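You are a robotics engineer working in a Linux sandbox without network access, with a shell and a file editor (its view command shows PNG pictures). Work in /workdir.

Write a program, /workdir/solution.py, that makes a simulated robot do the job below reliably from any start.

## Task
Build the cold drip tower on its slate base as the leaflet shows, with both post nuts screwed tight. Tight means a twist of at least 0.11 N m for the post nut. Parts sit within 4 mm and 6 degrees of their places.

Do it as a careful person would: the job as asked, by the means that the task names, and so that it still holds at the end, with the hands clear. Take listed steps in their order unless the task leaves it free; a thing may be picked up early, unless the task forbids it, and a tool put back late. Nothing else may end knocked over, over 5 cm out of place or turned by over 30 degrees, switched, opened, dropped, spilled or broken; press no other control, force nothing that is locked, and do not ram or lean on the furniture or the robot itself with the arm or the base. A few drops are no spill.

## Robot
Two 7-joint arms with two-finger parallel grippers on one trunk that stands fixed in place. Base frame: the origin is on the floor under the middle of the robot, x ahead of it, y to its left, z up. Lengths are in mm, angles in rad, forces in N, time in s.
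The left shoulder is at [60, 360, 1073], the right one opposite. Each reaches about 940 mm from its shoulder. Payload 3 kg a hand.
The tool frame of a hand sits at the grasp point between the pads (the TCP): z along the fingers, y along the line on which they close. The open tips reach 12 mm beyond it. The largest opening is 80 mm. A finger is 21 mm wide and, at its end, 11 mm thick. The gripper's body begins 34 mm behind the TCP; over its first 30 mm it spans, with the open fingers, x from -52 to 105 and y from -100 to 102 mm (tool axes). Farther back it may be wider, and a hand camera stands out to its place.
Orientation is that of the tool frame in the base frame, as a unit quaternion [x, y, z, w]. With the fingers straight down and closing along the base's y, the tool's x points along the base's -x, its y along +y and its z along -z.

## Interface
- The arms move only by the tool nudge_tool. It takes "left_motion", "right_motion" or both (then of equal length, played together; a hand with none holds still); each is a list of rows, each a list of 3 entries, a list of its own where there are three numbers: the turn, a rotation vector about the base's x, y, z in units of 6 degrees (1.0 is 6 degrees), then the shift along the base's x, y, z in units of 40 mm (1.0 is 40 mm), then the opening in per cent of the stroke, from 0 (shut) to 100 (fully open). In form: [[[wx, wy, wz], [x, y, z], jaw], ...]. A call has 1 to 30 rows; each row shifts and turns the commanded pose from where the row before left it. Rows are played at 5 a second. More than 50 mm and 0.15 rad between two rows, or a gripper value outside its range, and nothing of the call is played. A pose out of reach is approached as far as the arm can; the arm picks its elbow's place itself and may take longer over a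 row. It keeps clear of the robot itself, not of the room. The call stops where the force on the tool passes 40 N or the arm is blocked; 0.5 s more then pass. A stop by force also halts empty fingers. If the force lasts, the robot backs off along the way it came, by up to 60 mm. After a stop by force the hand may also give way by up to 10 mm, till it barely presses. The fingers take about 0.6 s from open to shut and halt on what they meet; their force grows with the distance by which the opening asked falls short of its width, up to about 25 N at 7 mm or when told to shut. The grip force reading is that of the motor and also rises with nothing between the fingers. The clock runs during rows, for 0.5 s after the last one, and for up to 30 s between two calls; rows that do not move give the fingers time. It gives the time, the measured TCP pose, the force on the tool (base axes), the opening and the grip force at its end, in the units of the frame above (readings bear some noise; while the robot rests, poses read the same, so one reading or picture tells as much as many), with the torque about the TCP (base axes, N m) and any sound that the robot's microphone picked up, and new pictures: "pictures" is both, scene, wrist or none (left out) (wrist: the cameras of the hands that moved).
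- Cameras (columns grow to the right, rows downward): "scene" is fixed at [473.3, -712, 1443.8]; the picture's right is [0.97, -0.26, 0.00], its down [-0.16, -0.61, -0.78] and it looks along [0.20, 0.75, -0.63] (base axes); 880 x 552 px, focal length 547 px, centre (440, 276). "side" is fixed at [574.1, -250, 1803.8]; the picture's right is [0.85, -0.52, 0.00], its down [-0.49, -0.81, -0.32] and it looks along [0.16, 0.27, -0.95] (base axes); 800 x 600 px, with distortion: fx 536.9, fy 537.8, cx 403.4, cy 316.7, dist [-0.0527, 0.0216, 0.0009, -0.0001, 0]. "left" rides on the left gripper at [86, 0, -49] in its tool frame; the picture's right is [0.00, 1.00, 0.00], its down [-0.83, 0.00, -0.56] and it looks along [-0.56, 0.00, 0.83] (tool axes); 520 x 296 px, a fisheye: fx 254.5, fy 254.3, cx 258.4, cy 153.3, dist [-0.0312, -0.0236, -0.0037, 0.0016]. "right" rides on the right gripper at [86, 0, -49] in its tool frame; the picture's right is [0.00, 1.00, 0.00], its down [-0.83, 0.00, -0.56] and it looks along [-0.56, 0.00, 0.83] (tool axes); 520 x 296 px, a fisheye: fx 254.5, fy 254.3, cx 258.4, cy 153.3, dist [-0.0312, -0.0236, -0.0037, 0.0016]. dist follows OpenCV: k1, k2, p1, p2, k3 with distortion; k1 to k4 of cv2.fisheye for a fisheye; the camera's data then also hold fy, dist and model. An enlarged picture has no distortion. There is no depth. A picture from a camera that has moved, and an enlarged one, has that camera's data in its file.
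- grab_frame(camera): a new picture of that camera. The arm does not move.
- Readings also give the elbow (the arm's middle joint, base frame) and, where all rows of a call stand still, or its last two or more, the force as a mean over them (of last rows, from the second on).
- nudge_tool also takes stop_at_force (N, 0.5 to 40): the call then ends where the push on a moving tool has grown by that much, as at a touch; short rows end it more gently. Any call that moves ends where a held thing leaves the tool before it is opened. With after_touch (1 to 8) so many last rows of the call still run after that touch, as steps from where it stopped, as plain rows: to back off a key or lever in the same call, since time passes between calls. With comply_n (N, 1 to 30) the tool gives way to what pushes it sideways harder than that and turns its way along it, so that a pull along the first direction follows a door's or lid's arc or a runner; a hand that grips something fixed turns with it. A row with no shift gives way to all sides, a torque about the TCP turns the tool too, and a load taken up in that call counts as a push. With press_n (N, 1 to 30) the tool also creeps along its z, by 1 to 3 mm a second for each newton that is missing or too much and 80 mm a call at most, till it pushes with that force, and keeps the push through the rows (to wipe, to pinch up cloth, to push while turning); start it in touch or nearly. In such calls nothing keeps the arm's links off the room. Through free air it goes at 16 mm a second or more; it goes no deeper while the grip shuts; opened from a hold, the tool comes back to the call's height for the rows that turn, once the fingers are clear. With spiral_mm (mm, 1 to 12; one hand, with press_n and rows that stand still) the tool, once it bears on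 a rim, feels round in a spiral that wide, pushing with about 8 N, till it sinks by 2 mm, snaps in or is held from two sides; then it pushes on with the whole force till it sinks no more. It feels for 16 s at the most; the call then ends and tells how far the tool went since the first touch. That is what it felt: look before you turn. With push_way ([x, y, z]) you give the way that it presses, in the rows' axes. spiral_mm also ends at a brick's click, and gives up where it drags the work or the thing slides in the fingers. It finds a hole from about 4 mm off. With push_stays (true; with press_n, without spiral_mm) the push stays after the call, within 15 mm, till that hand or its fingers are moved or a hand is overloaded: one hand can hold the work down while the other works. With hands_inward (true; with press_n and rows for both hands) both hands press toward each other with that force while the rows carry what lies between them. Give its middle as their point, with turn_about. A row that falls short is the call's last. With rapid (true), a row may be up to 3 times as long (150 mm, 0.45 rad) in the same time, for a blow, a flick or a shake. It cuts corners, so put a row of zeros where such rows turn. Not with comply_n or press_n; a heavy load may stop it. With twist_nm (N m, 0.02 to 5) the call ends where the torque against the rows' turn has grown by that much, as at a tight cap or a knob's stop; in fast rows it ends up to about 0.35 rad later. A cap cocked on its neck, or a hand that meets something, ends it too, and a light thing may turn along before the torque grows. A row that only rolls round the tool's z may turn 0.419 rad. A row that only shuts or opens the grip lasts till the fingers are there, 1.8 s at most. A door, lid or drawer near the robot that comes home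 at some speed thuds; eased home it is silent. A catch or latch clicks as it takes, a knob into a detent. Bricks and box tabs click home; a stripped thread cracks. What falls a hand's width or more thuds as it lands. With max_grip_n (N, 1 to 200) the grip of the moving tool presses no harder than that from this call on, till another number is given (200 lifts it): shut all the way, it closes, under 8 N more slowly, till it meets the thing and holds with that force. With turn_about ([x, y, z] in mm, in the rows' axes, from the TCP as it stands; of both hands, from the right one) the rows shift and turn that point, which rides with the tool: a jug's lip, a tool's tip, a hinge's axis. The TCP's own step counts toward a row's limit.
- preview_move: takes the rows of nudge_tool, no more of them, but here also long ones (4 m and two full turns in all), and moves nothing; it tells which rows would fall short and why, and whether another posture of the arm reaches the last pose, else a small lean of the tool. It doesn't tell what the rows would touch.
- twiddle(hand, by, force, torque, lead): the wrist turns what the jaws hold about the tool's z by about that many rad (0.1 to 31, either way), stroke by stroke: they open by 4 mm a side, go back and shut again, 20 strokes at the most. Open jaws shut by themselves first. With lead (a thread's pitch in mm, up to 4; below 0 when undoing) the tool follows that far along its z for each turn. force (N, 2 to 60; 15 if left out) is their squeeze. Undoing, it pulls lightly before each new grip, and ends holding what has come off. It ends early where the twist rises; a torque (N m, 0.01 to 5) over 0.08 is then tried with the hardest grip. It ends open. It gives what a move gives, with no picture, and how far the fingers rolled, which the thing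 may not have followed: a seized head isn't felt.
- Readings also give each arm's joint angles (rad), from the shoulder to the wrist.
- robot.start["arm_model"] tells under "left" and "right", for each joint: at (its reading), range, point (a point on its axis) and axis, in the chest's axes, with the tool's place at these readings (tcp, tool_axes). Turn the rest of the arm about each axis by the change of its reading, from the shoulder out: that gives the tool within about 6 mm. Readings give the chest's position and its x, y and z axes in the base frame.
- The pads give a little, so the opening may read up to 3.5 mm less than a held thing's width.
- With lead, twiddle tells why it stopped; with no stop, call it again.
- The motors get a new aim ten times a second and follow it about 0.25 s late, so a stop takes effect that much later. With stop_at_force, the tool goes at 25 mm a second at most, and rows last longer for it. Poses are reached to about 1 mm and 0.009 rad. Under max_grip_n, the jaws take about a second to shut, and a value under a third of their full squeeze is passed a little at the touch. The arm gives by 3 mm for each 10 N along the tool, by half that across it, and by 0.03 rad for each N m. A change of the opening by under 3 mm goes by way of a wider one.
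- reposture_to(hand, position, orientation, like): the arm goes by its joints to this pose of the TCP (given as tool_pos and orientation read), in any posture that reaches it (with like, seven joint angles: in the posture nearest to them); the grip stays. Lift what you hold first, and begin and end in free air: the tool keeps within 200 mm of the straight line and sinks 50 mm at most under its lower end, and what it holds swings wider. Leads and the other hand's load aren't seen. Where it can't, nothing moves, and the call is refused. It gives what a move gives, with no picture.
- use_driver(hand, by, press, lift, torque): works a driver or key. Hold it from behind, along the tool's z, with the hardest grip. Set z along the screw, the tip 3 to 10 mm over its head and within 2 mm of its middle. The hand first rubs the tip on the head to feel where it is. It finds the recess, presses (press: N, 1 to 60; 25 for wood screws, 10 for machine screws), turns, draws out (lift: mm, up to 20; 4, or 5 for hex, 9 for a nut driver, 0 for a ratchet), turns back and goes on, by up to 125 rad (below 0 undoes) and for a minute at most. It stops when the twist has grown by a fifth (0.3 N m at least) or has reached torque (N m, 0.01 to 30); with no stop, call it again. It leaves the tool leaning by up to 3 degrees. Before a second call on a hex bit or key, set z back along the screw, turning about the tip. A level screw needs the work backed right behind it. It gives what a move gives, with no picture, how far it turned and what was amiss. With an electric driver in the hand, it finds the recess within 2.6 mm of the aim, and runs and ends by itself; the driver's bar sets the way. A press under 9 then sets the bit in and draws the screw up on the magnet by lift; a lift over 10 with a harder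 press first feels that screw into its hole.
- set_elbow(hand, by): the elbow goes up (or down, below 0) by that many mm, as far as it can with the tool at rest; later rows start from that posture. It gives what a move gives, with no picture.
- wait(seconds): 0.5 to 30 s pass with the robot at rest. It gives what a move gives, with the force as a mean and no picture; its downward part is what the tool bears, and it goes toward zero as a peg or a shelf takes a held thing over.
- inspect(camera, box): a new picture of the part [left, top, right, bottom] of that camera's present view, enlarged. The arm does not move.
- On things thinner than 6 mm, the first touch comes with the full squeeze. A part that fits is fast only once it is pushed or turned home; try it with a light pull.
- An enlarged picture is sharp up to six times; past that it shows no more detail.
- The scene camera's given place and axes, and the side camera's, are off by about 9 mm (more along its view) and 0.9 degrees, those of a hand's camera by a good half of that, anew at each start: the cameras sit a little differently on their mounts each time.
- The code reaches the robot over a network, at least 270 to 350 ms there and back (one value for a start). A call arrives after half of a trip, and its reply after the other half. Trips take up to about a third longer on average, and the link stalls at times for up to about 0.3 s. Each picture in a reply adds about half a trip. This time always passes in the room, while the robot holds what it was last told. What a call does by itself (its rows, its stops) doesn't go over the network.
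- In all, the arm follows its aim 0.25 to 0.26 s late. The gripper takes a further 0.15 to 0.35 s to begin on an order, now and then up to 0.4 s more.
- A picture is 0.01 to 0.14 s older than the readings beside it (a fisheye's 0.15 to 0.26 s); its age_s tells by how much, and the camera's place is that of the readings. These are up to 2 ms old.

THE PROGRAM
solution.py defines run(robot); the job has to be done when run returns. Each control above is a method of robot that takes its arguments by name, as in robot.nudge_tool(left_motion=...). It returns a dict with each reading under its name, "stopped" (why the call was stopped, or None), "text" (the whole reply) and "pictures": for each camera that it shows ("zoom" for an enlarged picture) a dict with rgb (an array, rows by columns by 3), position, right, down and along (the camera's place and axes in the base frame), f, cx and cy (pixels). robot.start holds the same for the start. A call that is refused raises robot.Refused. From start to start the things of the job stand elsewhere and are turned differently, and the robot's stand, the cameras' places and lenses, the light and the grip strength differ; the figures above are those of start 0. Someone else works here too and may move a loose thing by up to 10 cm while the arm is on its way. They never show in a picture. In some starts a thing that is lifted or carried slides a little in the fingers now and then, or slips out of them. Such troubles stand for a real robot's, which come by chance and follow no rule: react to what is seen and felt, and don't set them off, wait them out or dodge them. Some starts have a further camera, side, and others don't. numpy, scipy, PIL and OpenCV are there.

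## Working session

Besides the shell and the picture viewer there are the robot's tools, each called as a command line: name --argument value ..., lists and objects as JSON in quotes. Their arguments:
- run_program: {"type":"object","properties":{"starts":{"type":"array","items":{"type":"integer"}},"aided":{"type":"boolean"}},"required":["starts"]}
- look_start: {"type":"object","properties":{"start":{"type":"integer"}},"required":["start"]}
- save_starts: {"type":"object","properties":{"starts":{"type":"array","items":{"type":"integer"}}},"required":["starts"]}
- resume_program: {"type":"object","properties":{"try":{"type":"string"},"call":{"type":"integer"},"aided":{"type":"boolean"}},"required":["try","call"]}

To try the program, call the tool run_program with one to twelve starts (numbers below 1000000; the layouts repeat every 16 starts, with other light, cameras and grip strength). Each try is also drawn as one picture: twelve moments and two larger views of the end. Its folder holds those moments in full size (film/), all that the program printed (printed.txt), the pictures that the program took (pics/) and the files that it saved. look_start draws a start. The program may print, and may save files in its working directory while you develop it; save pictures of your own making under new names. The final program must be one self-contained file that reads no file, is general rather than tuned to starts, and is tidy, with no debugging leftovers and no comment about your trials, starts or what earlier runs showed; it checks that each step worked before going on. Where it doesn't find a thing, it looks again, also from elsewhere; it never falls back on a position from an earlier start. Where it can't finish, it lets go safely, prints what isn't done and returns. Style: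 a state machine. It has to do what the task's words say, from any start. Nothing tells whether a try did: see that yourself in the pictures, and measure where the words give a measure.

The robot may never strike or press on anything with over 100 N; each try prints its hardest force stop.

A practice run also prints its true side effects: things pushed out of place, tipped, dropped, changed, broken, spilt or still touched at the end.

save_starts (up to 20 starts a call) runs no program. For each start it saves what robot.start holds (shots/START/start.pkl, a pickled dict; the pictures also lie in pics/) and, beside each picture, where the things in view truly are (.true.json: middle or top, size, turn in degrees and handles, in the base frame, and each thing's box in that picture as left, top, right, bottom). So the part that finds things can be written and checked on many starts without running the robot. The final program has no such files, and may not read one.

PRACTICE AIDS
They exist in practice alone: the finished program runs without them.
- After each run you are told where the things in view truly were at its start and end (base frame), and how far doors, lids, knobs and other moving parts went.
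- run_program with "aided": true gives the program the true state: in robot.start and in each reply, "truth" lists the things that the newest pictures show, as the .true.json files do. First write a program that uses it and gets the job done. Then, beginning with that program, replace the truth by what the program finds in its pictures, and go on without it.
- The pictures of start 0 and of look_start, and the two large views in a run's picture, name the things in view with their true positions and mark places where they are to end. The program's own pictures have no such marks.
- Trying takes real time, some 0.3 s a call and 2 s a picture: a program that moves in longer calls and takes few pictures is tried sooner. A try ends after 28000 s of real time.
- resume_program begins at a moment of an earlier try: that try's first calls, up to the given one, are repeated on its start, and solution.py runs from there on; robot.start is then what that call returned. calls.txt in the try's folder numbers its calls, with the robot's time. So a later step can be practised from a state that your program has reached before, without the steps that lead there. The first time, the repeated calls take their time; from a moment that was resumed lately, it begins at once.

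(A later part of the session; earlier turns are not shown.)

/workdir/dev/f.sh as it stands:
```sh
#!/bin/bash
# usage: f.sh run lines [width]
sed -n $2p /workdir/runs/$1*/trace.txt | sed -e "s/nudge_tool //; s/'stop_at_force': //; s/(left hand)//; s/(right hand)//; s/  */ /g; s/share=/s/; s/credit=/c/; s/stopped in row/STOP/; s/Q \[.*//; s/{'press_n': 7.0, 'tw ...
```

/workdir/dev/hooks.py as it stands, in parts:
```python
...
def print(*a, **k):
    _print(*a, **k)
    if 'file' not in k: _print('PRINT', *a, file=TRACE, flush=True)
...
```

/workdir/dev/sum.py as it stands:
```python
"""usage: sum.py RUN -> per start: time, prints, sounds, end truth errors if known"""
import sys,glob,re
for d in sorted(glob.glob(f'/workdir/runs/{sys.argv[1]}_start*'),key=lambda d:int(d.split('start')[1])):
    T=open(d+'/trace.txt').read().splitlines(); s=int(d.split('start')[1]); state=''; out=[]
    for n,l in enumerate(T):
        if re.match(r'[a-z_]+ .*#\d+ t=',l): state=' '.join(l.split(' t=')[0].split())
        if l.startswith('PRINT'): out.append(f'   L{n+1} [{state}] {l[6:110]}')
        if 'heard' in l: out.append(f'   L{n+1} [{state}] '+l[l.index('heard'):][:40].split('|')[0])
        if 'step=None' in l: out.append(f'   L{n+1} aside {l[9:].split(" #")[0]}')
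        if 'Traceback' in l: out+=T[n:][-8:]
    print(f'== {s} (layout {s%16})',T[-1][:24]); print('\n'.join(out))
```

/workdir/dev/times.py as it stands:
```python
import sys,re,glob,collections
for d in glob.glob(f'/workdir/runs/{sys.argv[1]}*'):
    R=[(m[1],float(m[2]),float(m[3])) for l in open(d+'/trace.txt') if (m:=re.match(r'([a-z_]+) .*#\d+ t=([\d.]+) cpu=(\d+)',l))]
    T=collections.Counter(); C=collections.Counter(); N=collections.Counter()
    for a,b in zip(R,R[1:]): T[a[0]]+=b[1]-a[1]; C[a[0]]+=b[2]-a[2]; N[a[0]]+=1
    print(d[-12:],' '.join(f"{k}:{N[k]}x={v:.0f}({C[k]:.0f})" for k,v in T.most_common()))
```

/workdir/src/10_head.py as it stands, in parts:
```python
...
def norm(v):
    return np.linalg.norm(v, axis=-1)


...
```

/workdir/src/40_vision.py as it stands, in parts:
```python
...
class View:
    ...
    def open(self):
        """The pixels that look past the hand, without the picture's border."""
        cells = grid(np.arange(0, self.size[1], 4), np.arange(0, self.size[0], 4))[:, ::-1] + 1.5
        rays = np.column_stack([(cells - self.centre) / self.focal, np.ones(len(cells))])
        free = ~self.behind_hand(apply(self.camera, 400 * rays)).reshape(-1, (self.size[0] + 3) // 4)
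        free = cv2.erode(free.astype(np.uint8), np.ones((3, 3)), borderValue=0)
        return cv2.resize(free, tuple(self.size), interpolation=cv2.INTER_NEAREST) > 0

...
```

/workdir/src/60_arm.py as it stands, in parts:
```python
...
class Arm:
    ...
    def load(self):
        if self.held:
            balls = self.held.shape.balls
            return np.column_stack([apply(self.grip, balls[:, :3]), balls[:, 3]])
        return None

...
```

```bash
cd /workdir; python3 dev/sum.py 025; python3 dev/times.py 025; free -m; nproc
```

```text
== 24 (layout 8) END 580 1903.2 332.40172
   L102 [approach funnel #132] approach: the funnel is not where it was
   L304 [carry spreader #287] heard: thud 
   L305 [carry spreader #287] carry: the right hand has lost what it held
   L325 [carry spreader #304] carry: the spreader can't be set down as it is held
   L329 [carry spreader #305] carry: the spreader can't be set down as it is held
   L333 [carry spreader #306] carry: the spreader can't be set down as it is held
   L337 [carry spreader #307] carry: the spreader can't be set down as it is held
   L342 [carry spreader #309] carry: the spreader can't be set down as it is held
    picture = self.robot.inspect(camera=self.name, box=[int(edge) for edge in box])["pictures"]["zoom"]
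              ~~~~~~~~~~~~~~~~~~^^^^^^^^^^^^^^^^^^^^^^^^^^^^^^^^^^^^^^^^^^^^^^^^^^^
  File "solution.py", line 1917, in call
    if TAG['clock'] > globals().get('CAP', 1900): raise RuntimeError('time cap')
                                                  ^^^^^^^^^^^^^^^^^^^^^^^^^^^^^^
RuntimeError: time cap

END 580 1903.2 332.401723589
== 25 (layout 9) survey #39 t=100.1 cpu=1

== 26 (layout 10)     search spreader up=T

== 27 (layout 11) END 537 1793.2 295.01012
   L587 [finish #536] the tower is built
== 28 (layout 12) END 555 1907.6 321.68955
   L103 [verify dark post #141] verify: the dark post is not seen in its place
   L409 [approach nut #392] approach: the nut is not where it was
   L606 [finish #554] the tower is built
== 29 (layout 13)     search dark post up=

== 30 (layout 14) END 563 1902.8 327.07788
   L23 aside glass
   L131 [verify dark post #159] verify: the dark post is not seen in its place
  File "solution.py", line 988, in play
    reply = self.robot.nudge_tool(**{self.name + "_motion": rows}, **options)
  File "solution.py", line 1917, in call
    if TAG['clock'] > globals().get('CAP', 1900): raise RuntimeError('time cap')
                                                  ^^^^^^^^^^^^^^^^^^^^^^^^^^^^^^
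RuntimeError: time cap

END 563 1902.8 327.077889607
== 31 (layout 15)     search dark post up=

== 32 (layout 0) END 546 1878.0 351.88059
   L24 [approach carafe #76] approach: the carafe is not where it was
   L602 [finish #544] the tower is built
== 34 (layout 2) END 569 1902.0 341.88628
   L22 aside glass
   L253 [carry pale post #250] carry: the right hand has lost what it held
   L451 [approach nut #423] approach: the hand met something over the nut
   L564 [carry lid #542] heard: thud 
   L565 [carry lid #542] carry: the right hand has lost what it held
    self.robot.grab_frame(camera=j.arm.name); TAG['n'] -= 0; P = j.thing.middle
    ~~~~~~~~~~~~~~~~~~~~~^^^^^^^^^^^^^^^^^^^
  File "solution.py", line 1917, in call
    if TAG['clock'] > globals().get('CAP', 1900): raise RuntimeError('time cap')
                                                  ^^^^^^^^^^^^^^^^^^^^^^^^^^^^^^
RuntimeError: time cap

END 569 1902.0 341.886280329
== 36 (layout 4) END 511 1925.3 682.30341
   L101 [verify dark post #139] verify: the dark post is not seen in its place
   L373 [insert shelf #305] insert: the shelf does not enter its seat
   L428 [verify shelf #358] verify: the shelf is not seen in its place
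  File "solution.py", line 988, in play
    reply = self.robot.nudge_tool(**{self.name + "_motion": rows}, **options)
  File "solution.py", line 1917, in call
    if TAG['clock'] > globals().get('CAP', 1900): raise RuntimeError('time cap')
                                                  ^^^^^^^^^^^^^^^^^^^^^^^^^^^^^^
RuntimeError: time cap

END 511 1925.3 682.30341871
== 39 (layout 7) END 551 1901.4 313.99245
   L23 aside basket
    self.robot.grab_frame(camera=j.arm.name); TAG['n'] -= 0; P = j.thing.middle
    ~~~~~~~~~~~~~~~~~~~~~^^^^^^^^^^^^^^^^^^^
  File "solution.py", line 1917, in call
    if TAG['clock'] > globals().get('CAP', 1900): raise RuntimeError('time cap')
                                                  ^^^^^^^^^^^^^^^^^^^^^^^^^^^^^^
RuntimeError: time cap

END 551 1901.4 313.992453865
/025_start29 get_ready:1x=96(11) choose:1x=0(0)
/025_start32 approach:19x=467(11) screw:2x=230(2) carry:16x=179(11) align:16x=175(24) release:18x=156(1) survey:1x=136(219) grasp:16x=118(11) get_ready:1x=100(14) insert:16x=89(1) lift:16x=52(5) review:1x=44(10) brace:2x=31(0) tighten:2x=30(0) seek:1x=30(10) recheck:1x=11(3) withdraw:1x=10(0) choose:21x=0(19) recover:1x=0(0) verify:18x=0(10)
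/025_start31 get_ready:1x=96(10) choose:1x=0(0)
/025_start26 get_ready:1x=97(11) choose:1x=0(0)
/025_start39 approach:19x=513(15) screw:2x=230(2) carry:17x=197(8) align:17x=187(24) survey:1x=176(204) release:19x=162(0) grasp:17x=124(4) insert:17x=99(1) get_ready:1x=95(10) lift:17x=57(13) brace:2x=30(0) tighten:2x=30(0) choose:20x=0(19) verify:18x=0(13)
/025_start30 approach:19x=458(11) screw:2x=230(2) carry:17x=190(12) align:17x=186(28) survey:1x=179(205) release:19x=156(0) grasp:17x=116(7) get_ready:1x=98(10) insert:17x=93(0) lift:17x=55(9) review:1x=42(9) brace:2x=31(0) tighten:2x=30(0) withdraw:1x=11(0) recheck:1x=10(2) choose:21x=0(19) verify:19x=0(12) recover:1x=0(0)
/025_start34 approach:21x=530(9) screw:2x=226(2) carry:18x=218(27) align:16x=173(24) release:18x=150(1) survey:1x=131(205) grasp:18x=127(10) get_ready:1x=92(13) insert:16x=86(2) lift:18x=56(10) recheck:3x=34(5) brace:2x=30(0) tighten:2x=29(0) withdraw:3x=21(0) choose:22x=0(22) verify:17x=0(11) recover:3x=0(0)
/025_start36 survey:4x=760(508) approach:11x=281(10) insert:12x=154(8) align:12x=130(19) carry:12x=119(5) get_ready:1x=98(14) grasp:11x=81(5) release:11x=61(0) lift:11x=36(7) withdraw:2x=22(0) recheck:2x=21(4) seek:1x=16(8) recover:3x=5(0) choose:16x=0(8) verify:11x=0(8) look_anew:1x=0(0)
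/025_start28 approach:19x=444(14) screw:2x=230(2) survey:1x=217(203) align:16x=171(22) carry:16x=169(9) release:18x=151(1) grasp:16x=114(6) get_ready:1x=98(10) insert:16x=88(0) lift:16x=53(9) brace:2x=31(1) tighten:2x=29(0) review:1x=28(8) recheck:2x=28(5) seek:1x=20(2) withdraw:2x=20(0) choose:21x=0(15) verify:18x=0(13) recover:2x=0(0)
/025_start27 approach:18x=460(11) screw:2x=225(1) align:16x=180(24) carry:16x=174(8) release:18x=155(1) survey:1x=140(184) grasp:16x=115(6) get_ready:1x=98(11) insert:16x=87(0) lift:16x=52(11) brace:2x=31(1) tighten:2x=30(1) review:1x=30(8) choose:20x=0(16) verify:18x=0(11)
/025_start25 get_ready:1x=100(14) choose:1x=0(0)
/025_start24 approach:21x=512(13) screw:2x=227(2) carry:22x=194(6) align:16x=169(26) release:19x=156(0) grasp:18x=126(7) survey:1x=124(215) insert:16x=95(1) get_ready:1x=93(10) lift:18x=57(11) tighten:2x=32(0) brace:2x=31(0) recheck:2x=25(5) withdraw:2x=16(0) seek:1x=15(2) recover:7x=12(0) let_go:1x=6(0) choose:23x=0(21) verify:19x=0(12)
               total        used        free      shared  buff/cache   available
Mem:            3987         416        3559          13         269        3570
Swap:              0           0           0
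2
```

```bash
cd /workdir; dev/f.sh 025_start36 286,432 190
```

```text
lift spreader #276 t=947.8 cpu=315
 #277 {15} p=[679.0, -273.0, 808.6] F=[0.9, -0.4, -0.5] M=[0.03, 0.05, 0.01] gap=12.4 
 v93 spreader s0.90 c0.46 d=[-0.1 -0.2 0.4] at=[ 679.6 -272.5 783.2] lean=[-0.1 -0. ]
 v93 spreader s0.80 c0.41 d=[-0.3 0.1 -0. ] at=[ 679.3 -272.4 782.8] lean=[-0.4 0.2]
carry spreader #278 t=950.9 cpu=315
align spreader #280 t=964.2 cpu=316
 v94 spreader s0.91 c0.63 d=[-0.2 -0.3 0.3] at=[664.4 9.6 993.9] lean=[-0.1 -0.2]
 v94 spreader s0.88 c0.61 d=[0.3 0.4 0. ] at=[664.7 10. 993.6] lean=[-0.1 -0.2]
 v94 basket s0.82 c0.72 d=[-0.3 1.4 0. ] at=[666.5 12. 918.8] lean=[0. 0.]
 #282 {5} p=[665.6, 9.8, 1005.0] F=[0.2, -0.1, 0.3] M=[0.02, 0.01, 0.01] gap=12.4 
 v95 spreader s0.88 c0.63 d=[-0.3 -0.4 0.3] at=[666.2 10.5 979.9] lean=[-0.1 -0.2]
 v95 spreader s0.84 c0.59 d=[0.3 0.5 0. ] at=[666.5 10.9 979.6] lean=[-0.1 -0.3]
 v95 basket s0.80 c0.68 d=[-0.1 0.6 0. ] at=[666.5 12.2 918.8] lean=[0. 0.]
 #284 {5} p=[665.0, 10.9, 995.4] F=[-0.1, -0.8, 0.4] M=[0.0, -0.01, -0.02] gap=12.4 
insert spreader #284 t=974.7 cpu=318 short=10.16 tool=[ 49.7 0.1 -12.3]
 #285 {3.5} p=[665.5, 10.8, 985.1] F=[-0.3, -0.3, 1.0] M=[-0.03, 0.02, 0.0] gap=12.4 STOP 9 : FORCE
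release spreader #285 t=978.1 cpu=318 short=-0.14 tool=[ 49.7 0. -12.3]
verify spreader #287 t=984.0 cpu=318
 TRUTH [('preader', [665, 10, 970], -94, 0)]
 v96 spreader s0.96 c0.76 d=[-0.2 -0. -0. ] at=[666.2 11.5 959.8] lean=[-0. 0.]
 v96 spreader s0.96 c0.76 d=[-0.2 -0. 0. ] at=[666.2 11.5 959.8] lean=[0. 0.]
choose spreader #289 t=984.0 cpu=319
approach shelf #289 t=984.0 cpu=319 right cost=11 step=10 from=[ 826. -114.8 763.8] tilt=-22
 v97 shelf s0.96 c0.76 d=[-0.2 0.7 -0.1] at=[ 825.8 -114.1 758.7] lean=[0. 0.]
 #294 {6} p=[824.7, -139.1, 781.4] F=[-0.5, 0.7, 0.1] M=[0.02, 0.03, 0.04] gap=75.9 
grasp shelf #294 t=1007.6 cpu=320
 v98 shelf s0.92 c0.50 d=[-0.3 0.5 0.1] at=[ 825.5 -113.6 758.8] lean=[-0. 0.1]
 #296 {6} p=[824.5, -136.2, 774.5] F=[-0.6, 1.1, 0.2] M=[0.0, 0.0, 0.0] gap=75.9 
lift shelf #297 t=1015.1 cpu=321
 #298 {15} p=[824.6, -136.7, 808.8] F=[0.1, -0.2, 0.0] M=[0.0, -0.01, 0.01] gap=55.2 
 v99 shelf s0.92 c0.41 d=[-0.4 0.4 0.5] at=[ 825.1 -113.7 793.2] lean=[-0.1 -0.1]
 v99 shelf s0.89 c0.40 d=[-0.2 1.4 0.1] at=[ 825. -112.4 792.8] lean=[-0.1 -0.3]
carry shelf #299 t=1018.2 cpu=321
align shelf #301 t=1031.7 cpu=323
 v100 shelf s0.91 c0.52 d=[ 0. -0.8 0.4] at=[ 665.4 8.8 1076.7] lean=[-0.4 0.5]
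 v100 shelf s0.84 c0.49 d=[0.1 0.9 0. ] at=[ 665.6 9.7 1076.3] lean=[-0.4 0.4]
 v100 pale post s0.00 c0.00 d=[0. 0. 0.] at=[666.2 82.9 906.8] lean=[0. 0.]
 v100 pale post s0.90 c0.78 d=[0. 0.1 0. ] at=[665.9 -64.3 906.8] lean=[0. 0.]
 #303 {5} p=[665.1, -14.7, 1077.2] F=[0.4, 0.3, -0.7] M=[-0.03, 0.0, 0.01] gap=55.2 
 v101 shelf s0.88 c0.51 d=[ 0. -0.5 0.3] at=[ 665.6 9.1 1061.4] lean=[0.1 0.1]
 v101 shelf s0.86 c0.50 d=[0.1 0.8 0. ] at=[ 665.7 9.9 1061.1] lean=[ 0.1 -0. ]
 v101 pale post s0.00 c0.00 d=[-1. -1. 0.] at=[665.2 81.9 906.8] lean=[0. 0.]
 v101 pale post s0.85 c0.71 d=[ 0. -0.1 0. ] at=[666. -64.4 906.8] lean=[0. 0.]
 #305 {5} p=[665.6, -15.6, 1067.0] F=[0.5, 0.5, -0.4] M=[0.02, 0.0, -0.03] gap=55.2 
insert shelf #305 t=1042.3 cpu=324 short=26.28 tool=[ 90.1 0.6 -21.6]
 #306 {3.5} p=[665.7, -15.3, 1064.6] F=[0.0, 0.7, 0.8] M=[0.05, 0.0, 0.02] gap=55.2 STOP 6 : FORCE
 v102 shelf s0.93 c0.56 d=[-0. -1.5 0.4] at=[ 666.2 7.9 1049. ] lean=[ 0. -0.3]
 v102 shelf s0.86 c0.52 d=[0.1 0.9 0. ] at=[ 666.3 8.8 1048.7] lean=[ 0. -0.4]
 v102 pale post s0.00 c0.00 d=[-1. -1. 0.] at=[665.2 81.9 906.8] lean=[0. 0.]
 v102 pale post s0.87 c0.71 d=[-0.1 0.1 0. ] at=[665.9 -64.2 906.8] lean=[0. 0.]
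 #308 {10} p=[665.5, -15.4, 1067.6] F=[0.0, 0.0, 0.1] M=[-0.02, -0.01, 0.01] gap=55.2 
 #309 {5} p=[665.5, -14.2, 1067.1] F=[0.4, -0.3, -0.6] M=[-0.05, 0.01, 0.03] gap=55.2 
 #310 {3.5} p=[665.6, -13.7, 1065.0] F=[-0.7, 0.0, 1.3] M=[0.16, -0.02, -0.03] gap=55.2 STOP 5 : FORCE
 v103 shelf s0.92 c0.56 d=[-0.1 -1.4 0.4] at=[ 666. 8.8 1049.3] lean=[-0.3 0.1]
 v103 shelf s0.86 c0.53 d=[0. 0.7 0. ] at=[ 666. 9.4 1048.9] lean=[-0.3 0.1]
 v103 pale post s0.00 c0.00 d=[-1. -1. 0.] at=[665.2 81.9 906.8] lean=[0. 0.]
 v103 pale post s0.89 c0.72 d=[-0.2 0. 0. ] at=[665.8 -64.3 906.8] lean=[0. 0.]
 #312 {10} p=[665.4, -14.2, 1066.9] F=[-0.9, -0.5, -1.6] M=[0.01, 0.04, 0.01] gap=55.2 
 #313 {5} p=[666.2, -13.8, 1067.5] F=[0.3, -0.1, 0.6] M=[-0.01, 0.01, 0.0] gap=55.2 
 #314 {3.5} p=[666.6, -14.3, 1064.5] F=[0.4, -0.3, 0.3] M=[0.04, -0.03, 0.03] gap=55.2 STOP 5 : FORCE
 v104 shelf s0.92 c0.57 d=[-0.1 -0.5 0.4] at=[ 666.8 8.7 1049. ] lean=[ 0.1 -0.2]
 v104 shelf s0.85 c0.53 d=[-0. 0.8 0. ] at=[ 666.7 9.5 1048.5] lean=[ 0.2 -0.2]
 v104 pale post s0.00 c0.00 d=[-1. -1. 0.] at=[665.2 81.9 906.8] lean=[0. 0.]
 v104 pale post s0.88 c0.72 d=[0.2 0. 0. ] at=[666. -64.2 906.8] lean=[0. 0.]
 #316 {10} p=[666.5, -14.0, 1066.6] F=[-0.3, -0.6, -0.8] M=[0.03, 0.01, 0.0] gap=55.2 
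 #317 {5} p=[664.8, -13.3, 1068.0] F=[-0.2, 0.0, 0.0] M=[0.0, 0.02, 0.01] gap=55.2 
 #318 {3.5} p=[664.3, -13.9, 1064.7] F=[-0.4, -0.9, 0.5] M=[0.03, 0.01, -0.02] gap=55.2 STOP 5 : FORCE
 v105 shelf s0.92 c0.55 d=[ 0. -0.3 0.5] at=[ 664.8 9.5 1049.1] lean=[-0. -0.4]
 v105 shelf s0.87 c0.53 d=[0. 1.2 0. ] at=[ 664.8 10.7 1048.6] lean=[-0. -0.5]
 v105 pale post s0.00 c0.00 d=[-1. -1. 0.] at=[665.2 81.9 906.8] lean=[0. 0.]
 v105 pale post s0.83 c0.68 d=[-0.2 0.1 0. ] at=[665.7 -64.1 906.8] lean=[0. 0.]
 #320 {10} p=[664.3, -13.9, 1067.5] F=[0.0, 0.5, -0.8] M=[-0.02, -0.01, 0.0] gap=55.2 
 #321 {5} p=[666.0, -13.4, 1068.2] F=[0.4, -0.3, -0.5] M=[0.01, 0.02, -0.03] gap=55.2 
 #322 {3.5} p=[666.2, -14.1, 1064.6] F=[0.0, -0.4, 0.8] M=[-0.04, -0.02, -0.01] gap=55.2 STOP 5 : FORCE
 v106 shelf s0.89 c0.55 d=[-0. -1.4 0.7] at=[ 667. 8.8 1049.3] lean=[-0.3 -0.3]
 v106 shelf s0.83 c0.52 d=[0. 1.5 0.1] at=[ 667. 10.2 1048.6] lean=[-0.3 -0.4]
 v106 pale post s0.00 c0.00 d=[-1. -1. 0.] at=[665.2 81.9 906.8] lean=[0. 0.]
 v106 pale post s0.88 c0.72 d=[ 0.2 -0. 0. ] at=[666. -64.2 906.8] lean=[0. 0.]
 #324 {10} p=[666.2, -14.0, 1067.8] F=[-0.3, 0.3, -0.2] M=[0.01, 0.02, 0.02] gap=55.2 
 #325 {5} p=[665.6, -15.4, 1067.5] F=[-0.8, -0.5, 0.2] M=[0.01, 0.02, -0.02] gap=55.2 
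 #326 {3.5} p=[665.3, -15.9, 1064.6] F=[-0.2, 0.3, 0.2] M=[-0.01, 0.0, 0.0] gap=55.2 STOP 5 : FORCE
 v107 shelf s0.88 c0.55 d=[-0.1 -1.7 0.7] at=[ 665.7 6.7 1048.8] lean=[-0.2 -0.1]
 v107 shelf s0.84 c0.53 d=[0.1 1.4 0.1] at=[ 665.9 8.1 1048.2] lean=[-0.2 -0.3]
 v107 pale post s0.00 c0.00 d=[-1. -1. 0.] at=[665.2 81.9 906.8] lean=[0. 0.]
 v107 pale post s0.85 c0.70 d=[-0.2 0. 0. ] at=[665.8 -64.2 906.8] lean=[0. 0.]
 #328 {10} p=[665.3, -15.8, 1067.8] F=[0.2, 0.5, -0.7] M=[0.02, -0.02, 0.06] gap=55.2 
 #329 {5} p=[665.5, -15.0, 1067.3] F=[0.8, -0.3, -1.6] M=[0.01, 0.02, -0.01] gap=55.2 
PRINT insert: the shelf does not enter its seat
recover shelf #329 t=1097.0 cpu=328
 TRUTH [('r shelf', [665, 6, 1056], -90, 1)]
 #331 {15} p=[665.7, -14.0, 1091.5] F=[-0.2, 0.7, -1.6] M=[-0.05, -0.01, 0.0] gap=55.2 
carry shelf #331 t=1101.7 cpu=328
align shelf #332 t=1103.8 cpu=328
 v108 shelf s0.93 c0.59 d=[-0.2 -2.4 0.7] at=[ 665.1 7.1 1075.8] lean=[0.2 0.8]
 v108 shelf s0.87 c0.56 d=[0.1 1.8 0.1] at=[ 665.2 9. 1075.3] lean=[0.2 0.6]
 v108 pale post s0.00 c0.00 d=[-1. -1. 0.] at=[665.2 81.9 906.8] lean=[0. 0.]
 v108 pale post s0.93 c0.81 d=[0.2 0.2 0. ] at=[666. -64. 906.8] lean=[0. 0.]
 #334 {5} p=[665.1, -13.2, 1077.1] F=[0.3, -0.1, 0.2] M=[-0.03, 0.02, 0.02] gap=55.2 
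 v109 shelf s0.90 c0.55 d=[-0.2 -1.1 0.5] at=[ 665.5 8.7 1061.4] lean=[-0. 0.3]
 v109 shelf s0.87 c0.54 d=[0.1 1. 0. ] at=[ 665.5 9.6 1060.9] lean=[-0.1 0.2]
 v109 pale post s0.00 c0.00 d=[-1. -1. 0.] at=[665.2 81.9 906.8] lean=[0. 0.]
 v109 pale post s0.88 c0.74 d=[-0.1 -0. 0. ] at=[665.8 -64.1 906.8] lean=[0. 0.]
 #336 {5} p=[665.5, -13.3, 1068.5] F=[0.1, -0.7, -1.2] M=[0.01, 0.02, 0.01] gap=55.2 
insert shelf #336 t=1116.2 cpu=329 short=27.43 tool=[ 90.2 0.2 -20.3]
 #337 {3.5} p=[665.6, -13.3, 1064.6] F=[0.5, -0.8, 1.3] M=[0.02, -0.02, -0.01] gap=55.2 STOP 5 : FORCE
 v110 shelf s0.87 c0.55 d=[-0.1 -1. 0.6] at=[ 665.8 9. 1049. ] lean=[-0.1 -0. ]
 v110 shelf s0.83 c0.53 d=[0.1 1.1 0.1] at=[ 665.9 10.1 1048.5] lean=[-0.1 -0.2]
 v110 pale post s0.00 c0.00 d=[-1. -1. 0.] at=[665.2 81.9 906.8] lean=[0. 0.]
 v110 pale post s0.85 c0.69 d=[ 0.1 -0.2 0. ] at=[666. -64.2 906.8] lean=[0. 0.]
 #339 {10} p=[665.6, -13.3, 1067.8] F=[-0.7, -0.3, -0.8] M=[-0.01, -0.01, 0.02] gap=55.2 
 #340 {5} p=[665.9, -14.5, 1067.3] F=[0.3, -0.2, -0.3] M=[-0.01, 0.02, 0.01] gap=55.2 
 #341 {3.5} p=[666.0, -14.3, 1064.6] F=[0.0, -0.1, 0.4] M=[0.05, 0.0, -0.04] gap=55.2 STOP 5 : FORCE
 v111 shelf s0.88 c0.56 d=[-0.1 -1.1 0.5] at=[ 666. 8.1 1049. ] lean=[-0. -0.]
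 v111 shelf s0.87 c0.55 d=[0. 0.9 0. ] at=[ 666. 9. 1048.5] lean=[-0.1 -0.1]
 v111 pale post s0.00 c0.00 d=[-1. -1. 0.] at=[665.2 81.9 906.8] lean=[0. 0.]
 v111 pale post s0.85 c0.70 d=[-0.2 -0.1 0. ] at=[665.7 -64.2 906.8] lean=[0. 0.]
 #343 {10} p=[666.1, -14.3, 1067.2] F=[-0.1, -0.5, -0.9] M=[0.02, 0.0, -0.01] gap=55.2 
 #344 {5} p=[667.0, -14.0, 1067.9] F=[-0.5, 0.4, -1.0] M=[-0.03, -0.01, -0.01] gap=55.2 
 #345 {3.5} p=[667.0, -14.0, 1064.5] F=[0.3, -0.5, 1.1] M=[-0.02, 0.01, -0.02] gap=55.2 STOP 5 : FORCE
 v112 shelf s0.88 c0.53 d=[ 0. -0.9 0.5] at=[ 667.1 8.4 1049.2] lean=[-0. -0.1]
 v112 shelf s0.85 c0.52 d=[0.2 1.2 0.1] at=[ 667.3 9.5 1048.7] lean=[-0.1 -0.3]
 v112 pale post s0.00 c0.00 d=[-1. -1. 0.] at=[665.2 81.9 906.8] lean=[0. 0.]
 v112 pale post s0.88 c0.73 d=[-0.1 -0.1 0. ] at=[665.7 -64.3 906.8] lean=[0. 0.]
 #347 {10} p=[666.8, -13.6, 1067.8] F=[-0.1, 0.1, -1.5] M=[-0.04, -0.02, 0.01] gap=55.2 
 #348 {5} p=[664.3, -13.5, 1067.3] F=[0.4, 0.3, -0.8] M=[-0.02, 0.02, -0.01] gap=55.2 
 #349 {3.5} p=[663.9, -13.7, 1064.7] F=[0.9, 0.0, -0.2] M=[0.0, -0.02, -0.02] gap=55.2 STOP 5 : FORCE
 v113 shelf s0.90 c0.57 d=[-0.1 -1.1 0.4] at=[ 664.7 8.6 1048.9] lean=[-0.3 -0.1]
 v113 shelf s0.86 c0.55 d=[0.1 0.8 0. ] at=[ 664.8 9.4 1048.5] lean=[-0.3 -0.2]
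 v113 pale post s0.00 c0.00 d=[-1. -1. 0.] at=[665.2 81.9 906.8] lean=[0. 0.]
 v113 pale post s0.85 c0.71 d=[ 0.3 -0.1 0. ] at=[666. -64.4 906.8] lean=[0. 0.]
 #351 {10} p=[663.7, -13.1, 1067.2] F=[-0.1, 0.4, -0.4] M=[0.02, -0.04, -0.02] gap=55.2 
 #352 {5} p=[666.2, -12.9, 1066.6] F=[0.2, 0.3, -0.7] M=[0.02, -0.02, -0.02] gap=55.2 
 #353 {3.5} p=[665.2, -13.0, 1050.4] F=[0.4, -0.5, 0.3] M=[0.01, 0.0, 0.02] gap=55.2 STOP 13 : FORCE
 v114 shelf s0.59 c0.47 d=[0. 0.6 3.2] at=[ 665.9 10.6 1037.5] lean=[ 0.2 -3.2]
 v114 pale post s0.00 c0.00 d=[-1. -1. 0.] at=[665.2 81.9 906.8] lean=[0. 0.]
 v114 pale post s0.79 c0.60 d=[-0.3 -0.3 0. ] at=[665.6 -64.7 906.8] lean=[0. 0.]
 #355 {5} p=[666.1, -13.2, 1052.0] F=[0.1, 0.3, 1.3] M=[0.17, -0.01, -0.02] gap=55.2 
 #356 {11} p=[666.4, -13.0, 1050.3] F=[0.0, 0.2, 0.5] M=[0.12, 0.01, 0.0] gap=55.2 STOP 8 : FORCE
release shelf #356 t=1165.1 cpu=333 short=11.42 tool=[ 90. 0.2 -17.3]
verify shelf #358 t=1170.5 cpu=333
 TRUTH [('r shelf', [666, 8, 1041], -90, 8)]
 v115 shelf s0.31 c0.30 d=[1.4 2.3 3.6] at=[ 667.4 11.6 1028.4] lean=[-0. -0.2]
PRINT verify: the shelf is not seen in its place
recover shelf #360 t=1170.5 cpu=333
 TRUTH [('r shelf', [666, 8, 1041], -90, 8)]
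withdraw shelf #361 t=1170.5 cpu=333
 #363 {15} p=[665.7, -42.7, 1145.0] F=[-0.3, 0.5, -0.5] M=[0.04, 0.01, 0.03] gap=76.3 
```

```bash
cd /workdir; cat > dev/t_hand.py <<'E'
import pickle,glob,sys,numpy as np
np.set_printoptions(precision=1,suppress=True,linewidth=200)
H={'shelf':10,'dark post':166,'pale post':142,'carafe':78,'funnel':17,'glass':70,'basket':48,'spreader':21.9,'nut':19.7,'tank':90,'lid':18,'needle':102}
R={}
for d in sorted(glob.glob('runs/025*/log.pkl')+glob.glob('runs/022*/log.pkl')):
    try: L=pickle.load(open(d,'rb'))
    except Exception as e: continue
    last=None
    for i,l in enumerate(L):
        if l['tag'].split()[0] in('align','lift') and l.get('found') and l['truth']:
            F=[f for f in l['found'] if f[0]==l['found'][0][0]]; k=F[0][0]
            mids=[f[1][:3,3]+f[1][:3,2]*H[k]/2 for f in F[:2]]
            T=np.array([t['centre'] for t in l['truth']]); j=np.linalg.norm(T-mids[0],axis=1).argmin()
            if np.linalg.norm(T[j]-mids[0])>8: continue
            tool=l['tool']; y=tool[:3,1]; x=np.cross(y,[0,0,1.]); x/=np.linalg.norm(x); x*=np.sign(x@tool[:3,0]); A=np.array([x,y,[0,0,1]])
            tilt=np.degrees(np.arcsin(tool[2,0]))
            R.setdefault(k,[]).append((d.split('/')[1],l['tag'].split()[0],round(tilt),A@(mids[0]-T[j]),A@(mids[-1]-T[j]),F[0][2]))
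pickle.dump(R,open('dev/hand.pkl','wb'))
print(L[-1]['truth'][0] if L[-1]['truth'] else '')
for k,v in R.items():
    a=np.array([x[3] for x in v]); b=np.array([x[4] for x in v]); print(k,len(v),'free',a.mean(0),a.std(0),'fixed',b.mean(0),b.std(0),'max',abs(a).max(0),abs(b).max(0), 'share',np.percentile([x[5] for x in v],[0,10,50]).round(2)*100)
for x in R['shelf']:
    if x[1]=='align': print(*x[:5])
E
python3 dev/t_hand.py
```

```text
{'name': 'dark post', 'centre': [665.0, 84.0, 837.0], 'size': [22.0, 22.0, 166.0], 'yaw': -114.0, 'tilt': 0, 'foot_top_z': [754.0, 920.0]}
carafe 27 free [-0.4 -0.3  0.5] [0.6 0.3 0.4] fixed [-0.5 -0.3  0.4] [0.7 0.3 0.3] max [1.9 0.9 1.2] [2.4 0.9 1. ] share [67. 68. 72.]
dark post 54 free [-0.4 -0.2  0.5] [0.7 0.5 0.5] fixed [-0.7 -0.2  0.3] [0.6 0.5 0.5] max [1.9 1.3 1.6] [2.  1.3 1.2] share [65. 82. 88.]
funnel 27 free [ 0.  -0.3  0.7] [0.7 0.4 0.4] fixed [-0.5 -0.3  0.4] [0.8 0.5 0.4] max [1.7 1.  1.7] [2.1 1.1 1.3] share [72. 75. 80.]
shelf 56 free [-0.4 -0.1  0.6] [0.9 0.6 0.6] fixed [-0.6 -0.1  0.4] [1.1 0.6 0.6] max [3.1 1.2 2. ] [3.9 1.2 2. ] share [76. 83. 90.]
glass 33 free [-0.3 -0.2  0.5] [0.7 0.4 0.3] fixed [-0.3 -0.2  0.5] [0.6 0.4 0.4] max [1.8 0.8 1.1] [1.8 0.8 1.2] share [65. 69. 80.]
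pale post 55 free [ 0.  -0.2  0.7] [0.6 0.4 0.5] fixed [-0.3 -0.2  0.4] [0.7 0.4 0.4] max [1.5 0.9 1.7] [1.6 0.9 1.3] share [87. 92. 95.]
basket 30 free [-0.3 -0.3  0.6] [0.7 0.4 0.4] fixed [-0.6 -0.3  0.5] [1.1 0.4 0.3] max [1.6 1.  1.4] [2.5 1.  1.2] share [81. 83. 86.]
spreader 29 free [-0.5 -0.2  0.5] [0.5 0.4 0.5] fixed [-0.8 -0.2  0.3] [0.6 0.4 0.5] max [1.9 0.8 1.4] [2.4 0.8 1.4] share [81. 87. 93.]
nut 48 free [-0.6 -0.3  0.5] [0.6 0.5 0.4] fixed [-0.8 -0.3  0.4] [0.6 0.5 0.4] max [1.8 1.4 1.5] [2.3 1.7 1.4] share [59. 71. 84.]
tank 21 free [ 0.1 -0.2  0.6] [0.5 0.5 0.5] fixed [ 0.  -0.2  0.6] [0.5 0.5 0.5] max [1.  0.9 1.7] [1.  0.9 1.8] share [68. 71. 79.]
lid 22 free [-0.3 -0.   0.4] [0.4 0.5 0.5] fixed [-0.6 -0.1  0.2] [0.5 0.5 0.5] max [1.1 0.9 1.2] [1.6 0.9 1.1] share [79. 85. 91.]
needle 18 free [ 0.2 -0.1  0.7] [0.9 0.4 0.5] fixed [-0.3 -0.1  0.5] [0.9 0.4 0.4] max [2.  0.9 1.7] [2.3 0.9 1.3] share [80. 81. 87.]
022_start21 align 0 [0.  0.4 1. ] [-0.1  0.4  0.7]
022_start21 align 0 [ 0.1 -0.   1. ] [ 0.1 -0.1  0.7]
022_start21 align -22 [-0.9 -0.2  0.7] [-1.6 -0.1  0.3]
022_start21 align -22 [-1.5 -0.5  1. ] [-2.2 -0.4  0.6]
025_start24 align 32 [ 0.6  0.1 -0.1] [0.6 0.1 0. ]
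025_start24 align 32 [-0.3 -0.  -0. ] [-0.3 -0.   0. ]
025_start24 align -34 [ 1.9 -0.9  1.8] [ 1.6 -1.   1.1]
025_start24 align -34 [ 2.2 -0.6  1.2] [ 2.  -0.6  0.6]
025_start27 align 0 [1.2 0.2 0.7] [1.2 0.3 0.8]
025_start27 align 0 [1.  0.2 1. ] [1.1 0.3 1.2]
025_start27 align -31 [-1.  -0.8  1.9] [-1.  -0.7  1.9]
025_start27 align -31 [-0.8 -0.4  1.6] [-0.8 -0.3  1.6]
025_start28 align 0 [-0.5 -0.2  0.7] [-0.5 -0.2  0.3]
025_start28 align 1 [-0.2 -0.1  0.4] [-0.2 -0.   0.1]
025_start28 align -22 [-0.8  0.3  0.3] [-0.8  0.3  0.2]
025_start28 align -22 [0.1 0.5 0.6] [-0.1  0.5  0.4]
025_start30 align -13 [-0.8  0.2  0.9] [-0.8  0.3  0.3]
025_start30 align -12 [-0.6  0.4  0.8] [-0.6  0.4  0.2]
025_start30 align -22 [-0.8 -0.   0.6] [-0.8 -0.   0.6]
025_start30 align -26 [ 0.  -0.2  0.4] [ 0.3 -0.2  0.4]
025_start32 align -12 [-1.5 -0.   0.8] [-1.5 -0.1  0.7]
025_start32 align -12 [-1.6 -0.   0.4] [-1.6 -0.   0.4]
025_start32 align 52 [-0.6  0.7  0.6] [-0.5  0.7  0.8]
025_start32 align 52 [-1.   0.2  0.3] [-1.   0.2  0.4]
025_start34 align 0 [-0.1 -1.   0.3] [-0.1 -1.  -0. ]
025_start34 align 0 [ 0.  -1.2 -0.6] [ 0.  -1.2 -0.9]
025_start34 align -22 [-0.8  0.7  0.1] [-1.3  0.8 -0.1]
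025_start34 align -22 [-0.5  0.7  0.3] [-0.9  0.7  0.1]
025_start36 align -11 [-1.2  1.   1.1] [-1.2  1.   0.9]
025_start36 align -12 [-1.2  0.4  1.4] [-1.2  0.3  1.1]
025_start36 align -21 [-1.8 -0.4  0.7] [-2.8 -0.5  0.3]
025_start36 align -21 [-3.1 -0.7  0.4] [-3.9 -0.7  0.1]
025_start36 align -20 [-0.2 -0.1  0.8] [-2.  -0.2  0.3]
025_start36 align -20 [-1.7 -0.5  1.4] [-2.7 -0.5  0.9]
025_start39 align -12 [-0.2  0.7 -0.4] [-0.2  0.7 -0.6]
025_start39 align -12 [-0.1  0.6  0.1] [-0.1  0.6 -0.1]
025_start39 align -22 [-0.3 -0.9  0.3] [-0.7 -0.9  0. ]
025_start39 align -22 [-0.5 -1.   0.4] [-0.9 -0.9  0.1]
```

```bash
cd /workdir; dev/f.sh 025_start36 96,112 170; echo; dev/f.sh 025_start28 99,112 170; echo; dev/f.sh 025_start30 127,140 170; echo; grep -A2 "^verify" runs/025_start{24,27,28,30,32,34,39}/trace.txt | grep share | awk '{k=$3; for(i=1;i<=NF;i++) if($i~/^share/){s[k]=s[k]" "substr($i,8)}} END{for(k in s) print k,s[k]}'
```

```text
 #137 {3.5} p=[665.8, -64.0, 890.8] F=[-0.2, 1.9, 0.1] M=[0.0, 0.04, 0.01] gap=20.8 STOP 21 : FORCE
release dark post #137 t=492.1 cpu=280 short=-0.10 tool=[73.9 0.1 0.1]
verify dark post #139 t=497.7 cpu=280
 TRUTH [('rk post', [666, -65, 837], -58, 0)]
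 v52 dark post s0.89 c0.83 d=[ 1.8 4.3 -3. ] at=[667.7 -59.7 751.8] lean=[-0.2 -0.5]
PRINT verify: the dark post is not seen in its place
recover dark post #141 t=497.7 cpu=281
 TRUTH [('rk post', [666, -65, 837], -58, 0)]
withdraw dark post #142 t=497.7 cpu=281
 #144 {15} p=[665.2, -63.7, 990.7] F=[-0.4, 0.0, 0.1] M=[0.0, -0.03, 0.03] gap=41.7 
recheck dark post #144 t=508.9 cpu=281
 v53 dark post s0.76 c0.70 d=[ 0.3 -0.4 0.9] at=[666.2 -64.3 755.6] lean=[-0.1 0. ]
 examine dark post [665.9 -64. 837.8] v54 -> [666. -64.3 838.6] 0 0.76 0.7
choose dark post #148 t=519.4 cpu=283
approach funnel #148 t=519.4 cpu=283 left cost=7 step=3 from=[565.9 304.2 757.3] tilt=0
 v55 funnel s0.90 c0.86 d=[ 0.4 -0.9 0.1] at=[566.3 303.4 748.9] lean=[ 0. -0.1]
 #153 {6} p=[564.3, 303.9, 775.9] F=[0.0, 0.1, 0.3] M=[-0.02, 0.01, -0.01] gap=77.8 

release dark post #139 t=522.2 cpu=234 short=-0.41 tool=[65.5 -0.3 0.8]
verify dark post #141 t=527.8 cpu=234
 TRUTH [('rk post', [665, -14, 837], -66, 0)]
 v54 dark post s0.89 c0.78 d=[ 1.6 2.2 -3.3] at=[666.9 -12.2 750.8] lean=[ 0.1 -0. ]
PRINT verify: the dark post is not seen in its place
recover dark post #143 t=527.8 cpu=234
 TRUTH [('rk post', [665, -14, 837], -66, 0)]
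withdraw dark post #144 t=527.8 cpu=234
 #146 {15} p=[665.2, -12.0, 989.6] F=[-0.3, -0.1, -1.0] M=[0.0, -0.01, 0.03] gap=41.7 
recheck dark post #146 t=538.6 cpu=234
 v55 dark post s0.86 c0.76 d=[ 0.7 -0.3 -0.1] at=[666. -14.7 754.1] lean=[-0. 0.1]
 examine dark post [665.3 -14.4 837.2] v56 -> [665.9 -14.6 837.1] 0 0.86 0.76
choose dark post #150 t=549.5 cpu=237
approach funnel #150 t=549.5 cpu=237 left cost=7 step=3 from=[567.3 215.7 756.7] tilt=0

release dark post #157 t=541.8 cpu=241 short=-0.67 tool=[74.2 -0.2 -0. ]
verify dark post #159 t=547.3 cpu=241
 TRUTH [('rk post', [665, -65, 837], -58, 0)]
 v58 dark post s0.88 c0.82 d=[ 1.5 3.6 -3.2] at=[667. -60.8 751.1] lean=[-0. -0.5]
PRINT verify: the dark post is not seen in its place
recover dark post #161 t=547.3 cpu=241
 TRUTH [('rk post', [665, -65, 837], -58, 0)]
withdraw dark post #162 t=547.3 cpu=241
 #164 {15} p=[665.2, -63.9, 989.8] F=[-0.3, -0.6, 0.1] M=[0.03, -0.01, -0.02] gap=41.6 
recheck dark post #164 t=558.6 cpu=241
 v59 dark post s0.79 c0.72 d=[ 0.2 -0.3 0.7] at=[665.6 -64.6 755. ] lean=[-0.2 -0. ]
 examine dark post [665.5 -64.4 837.3] v60 -> [665.4 -64.7 838. ] 0 0.79 0.72
choose dark post #168 t=569.0 cpu=243
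approach funnel #168 t=569.0 cpu=244 right cost=6 step=3 from=[544.4 55.3 756.8] tilt=0

funnel  .88 .89 .88 .86 .89 .91 .87
basket  .84 .88 .89 .87 .86 .88 .98 .89
shelf  .94 .92 .93 .97 .95 .88 .89 .81 .87 .90 .96 .91 .89 .92
nut  .77 .81 .80 .85 .77 .79 .83 .75 .75 .73 .76 .80 .80 .86 .82 .81 .81 .74 .84 .84 .83 .87 .74 .80 .70 .84 .82 .81
dark  .85 .90 .82 .75 .79 .89 .81 .88 .81 .83 .82 .76 .82 .69
lid  .99 .90 .96 .88 .88 .90
tank  .81 .87 .86 .84 .84 .87 .85
needle  .85 .85 .74 .85 .77
spreader  .92 .97 .97 .96 .91 .96 .96 .92
glass  .86 .90 .86 .82 .81 .87 .84 .84 .83
pale  .93 .91 .94 .95 .93 .89 .96 .90 .93 .96 .95 .94 .97 .94
carafe  .82 .81 .81 .82 .81 .81 .80
```

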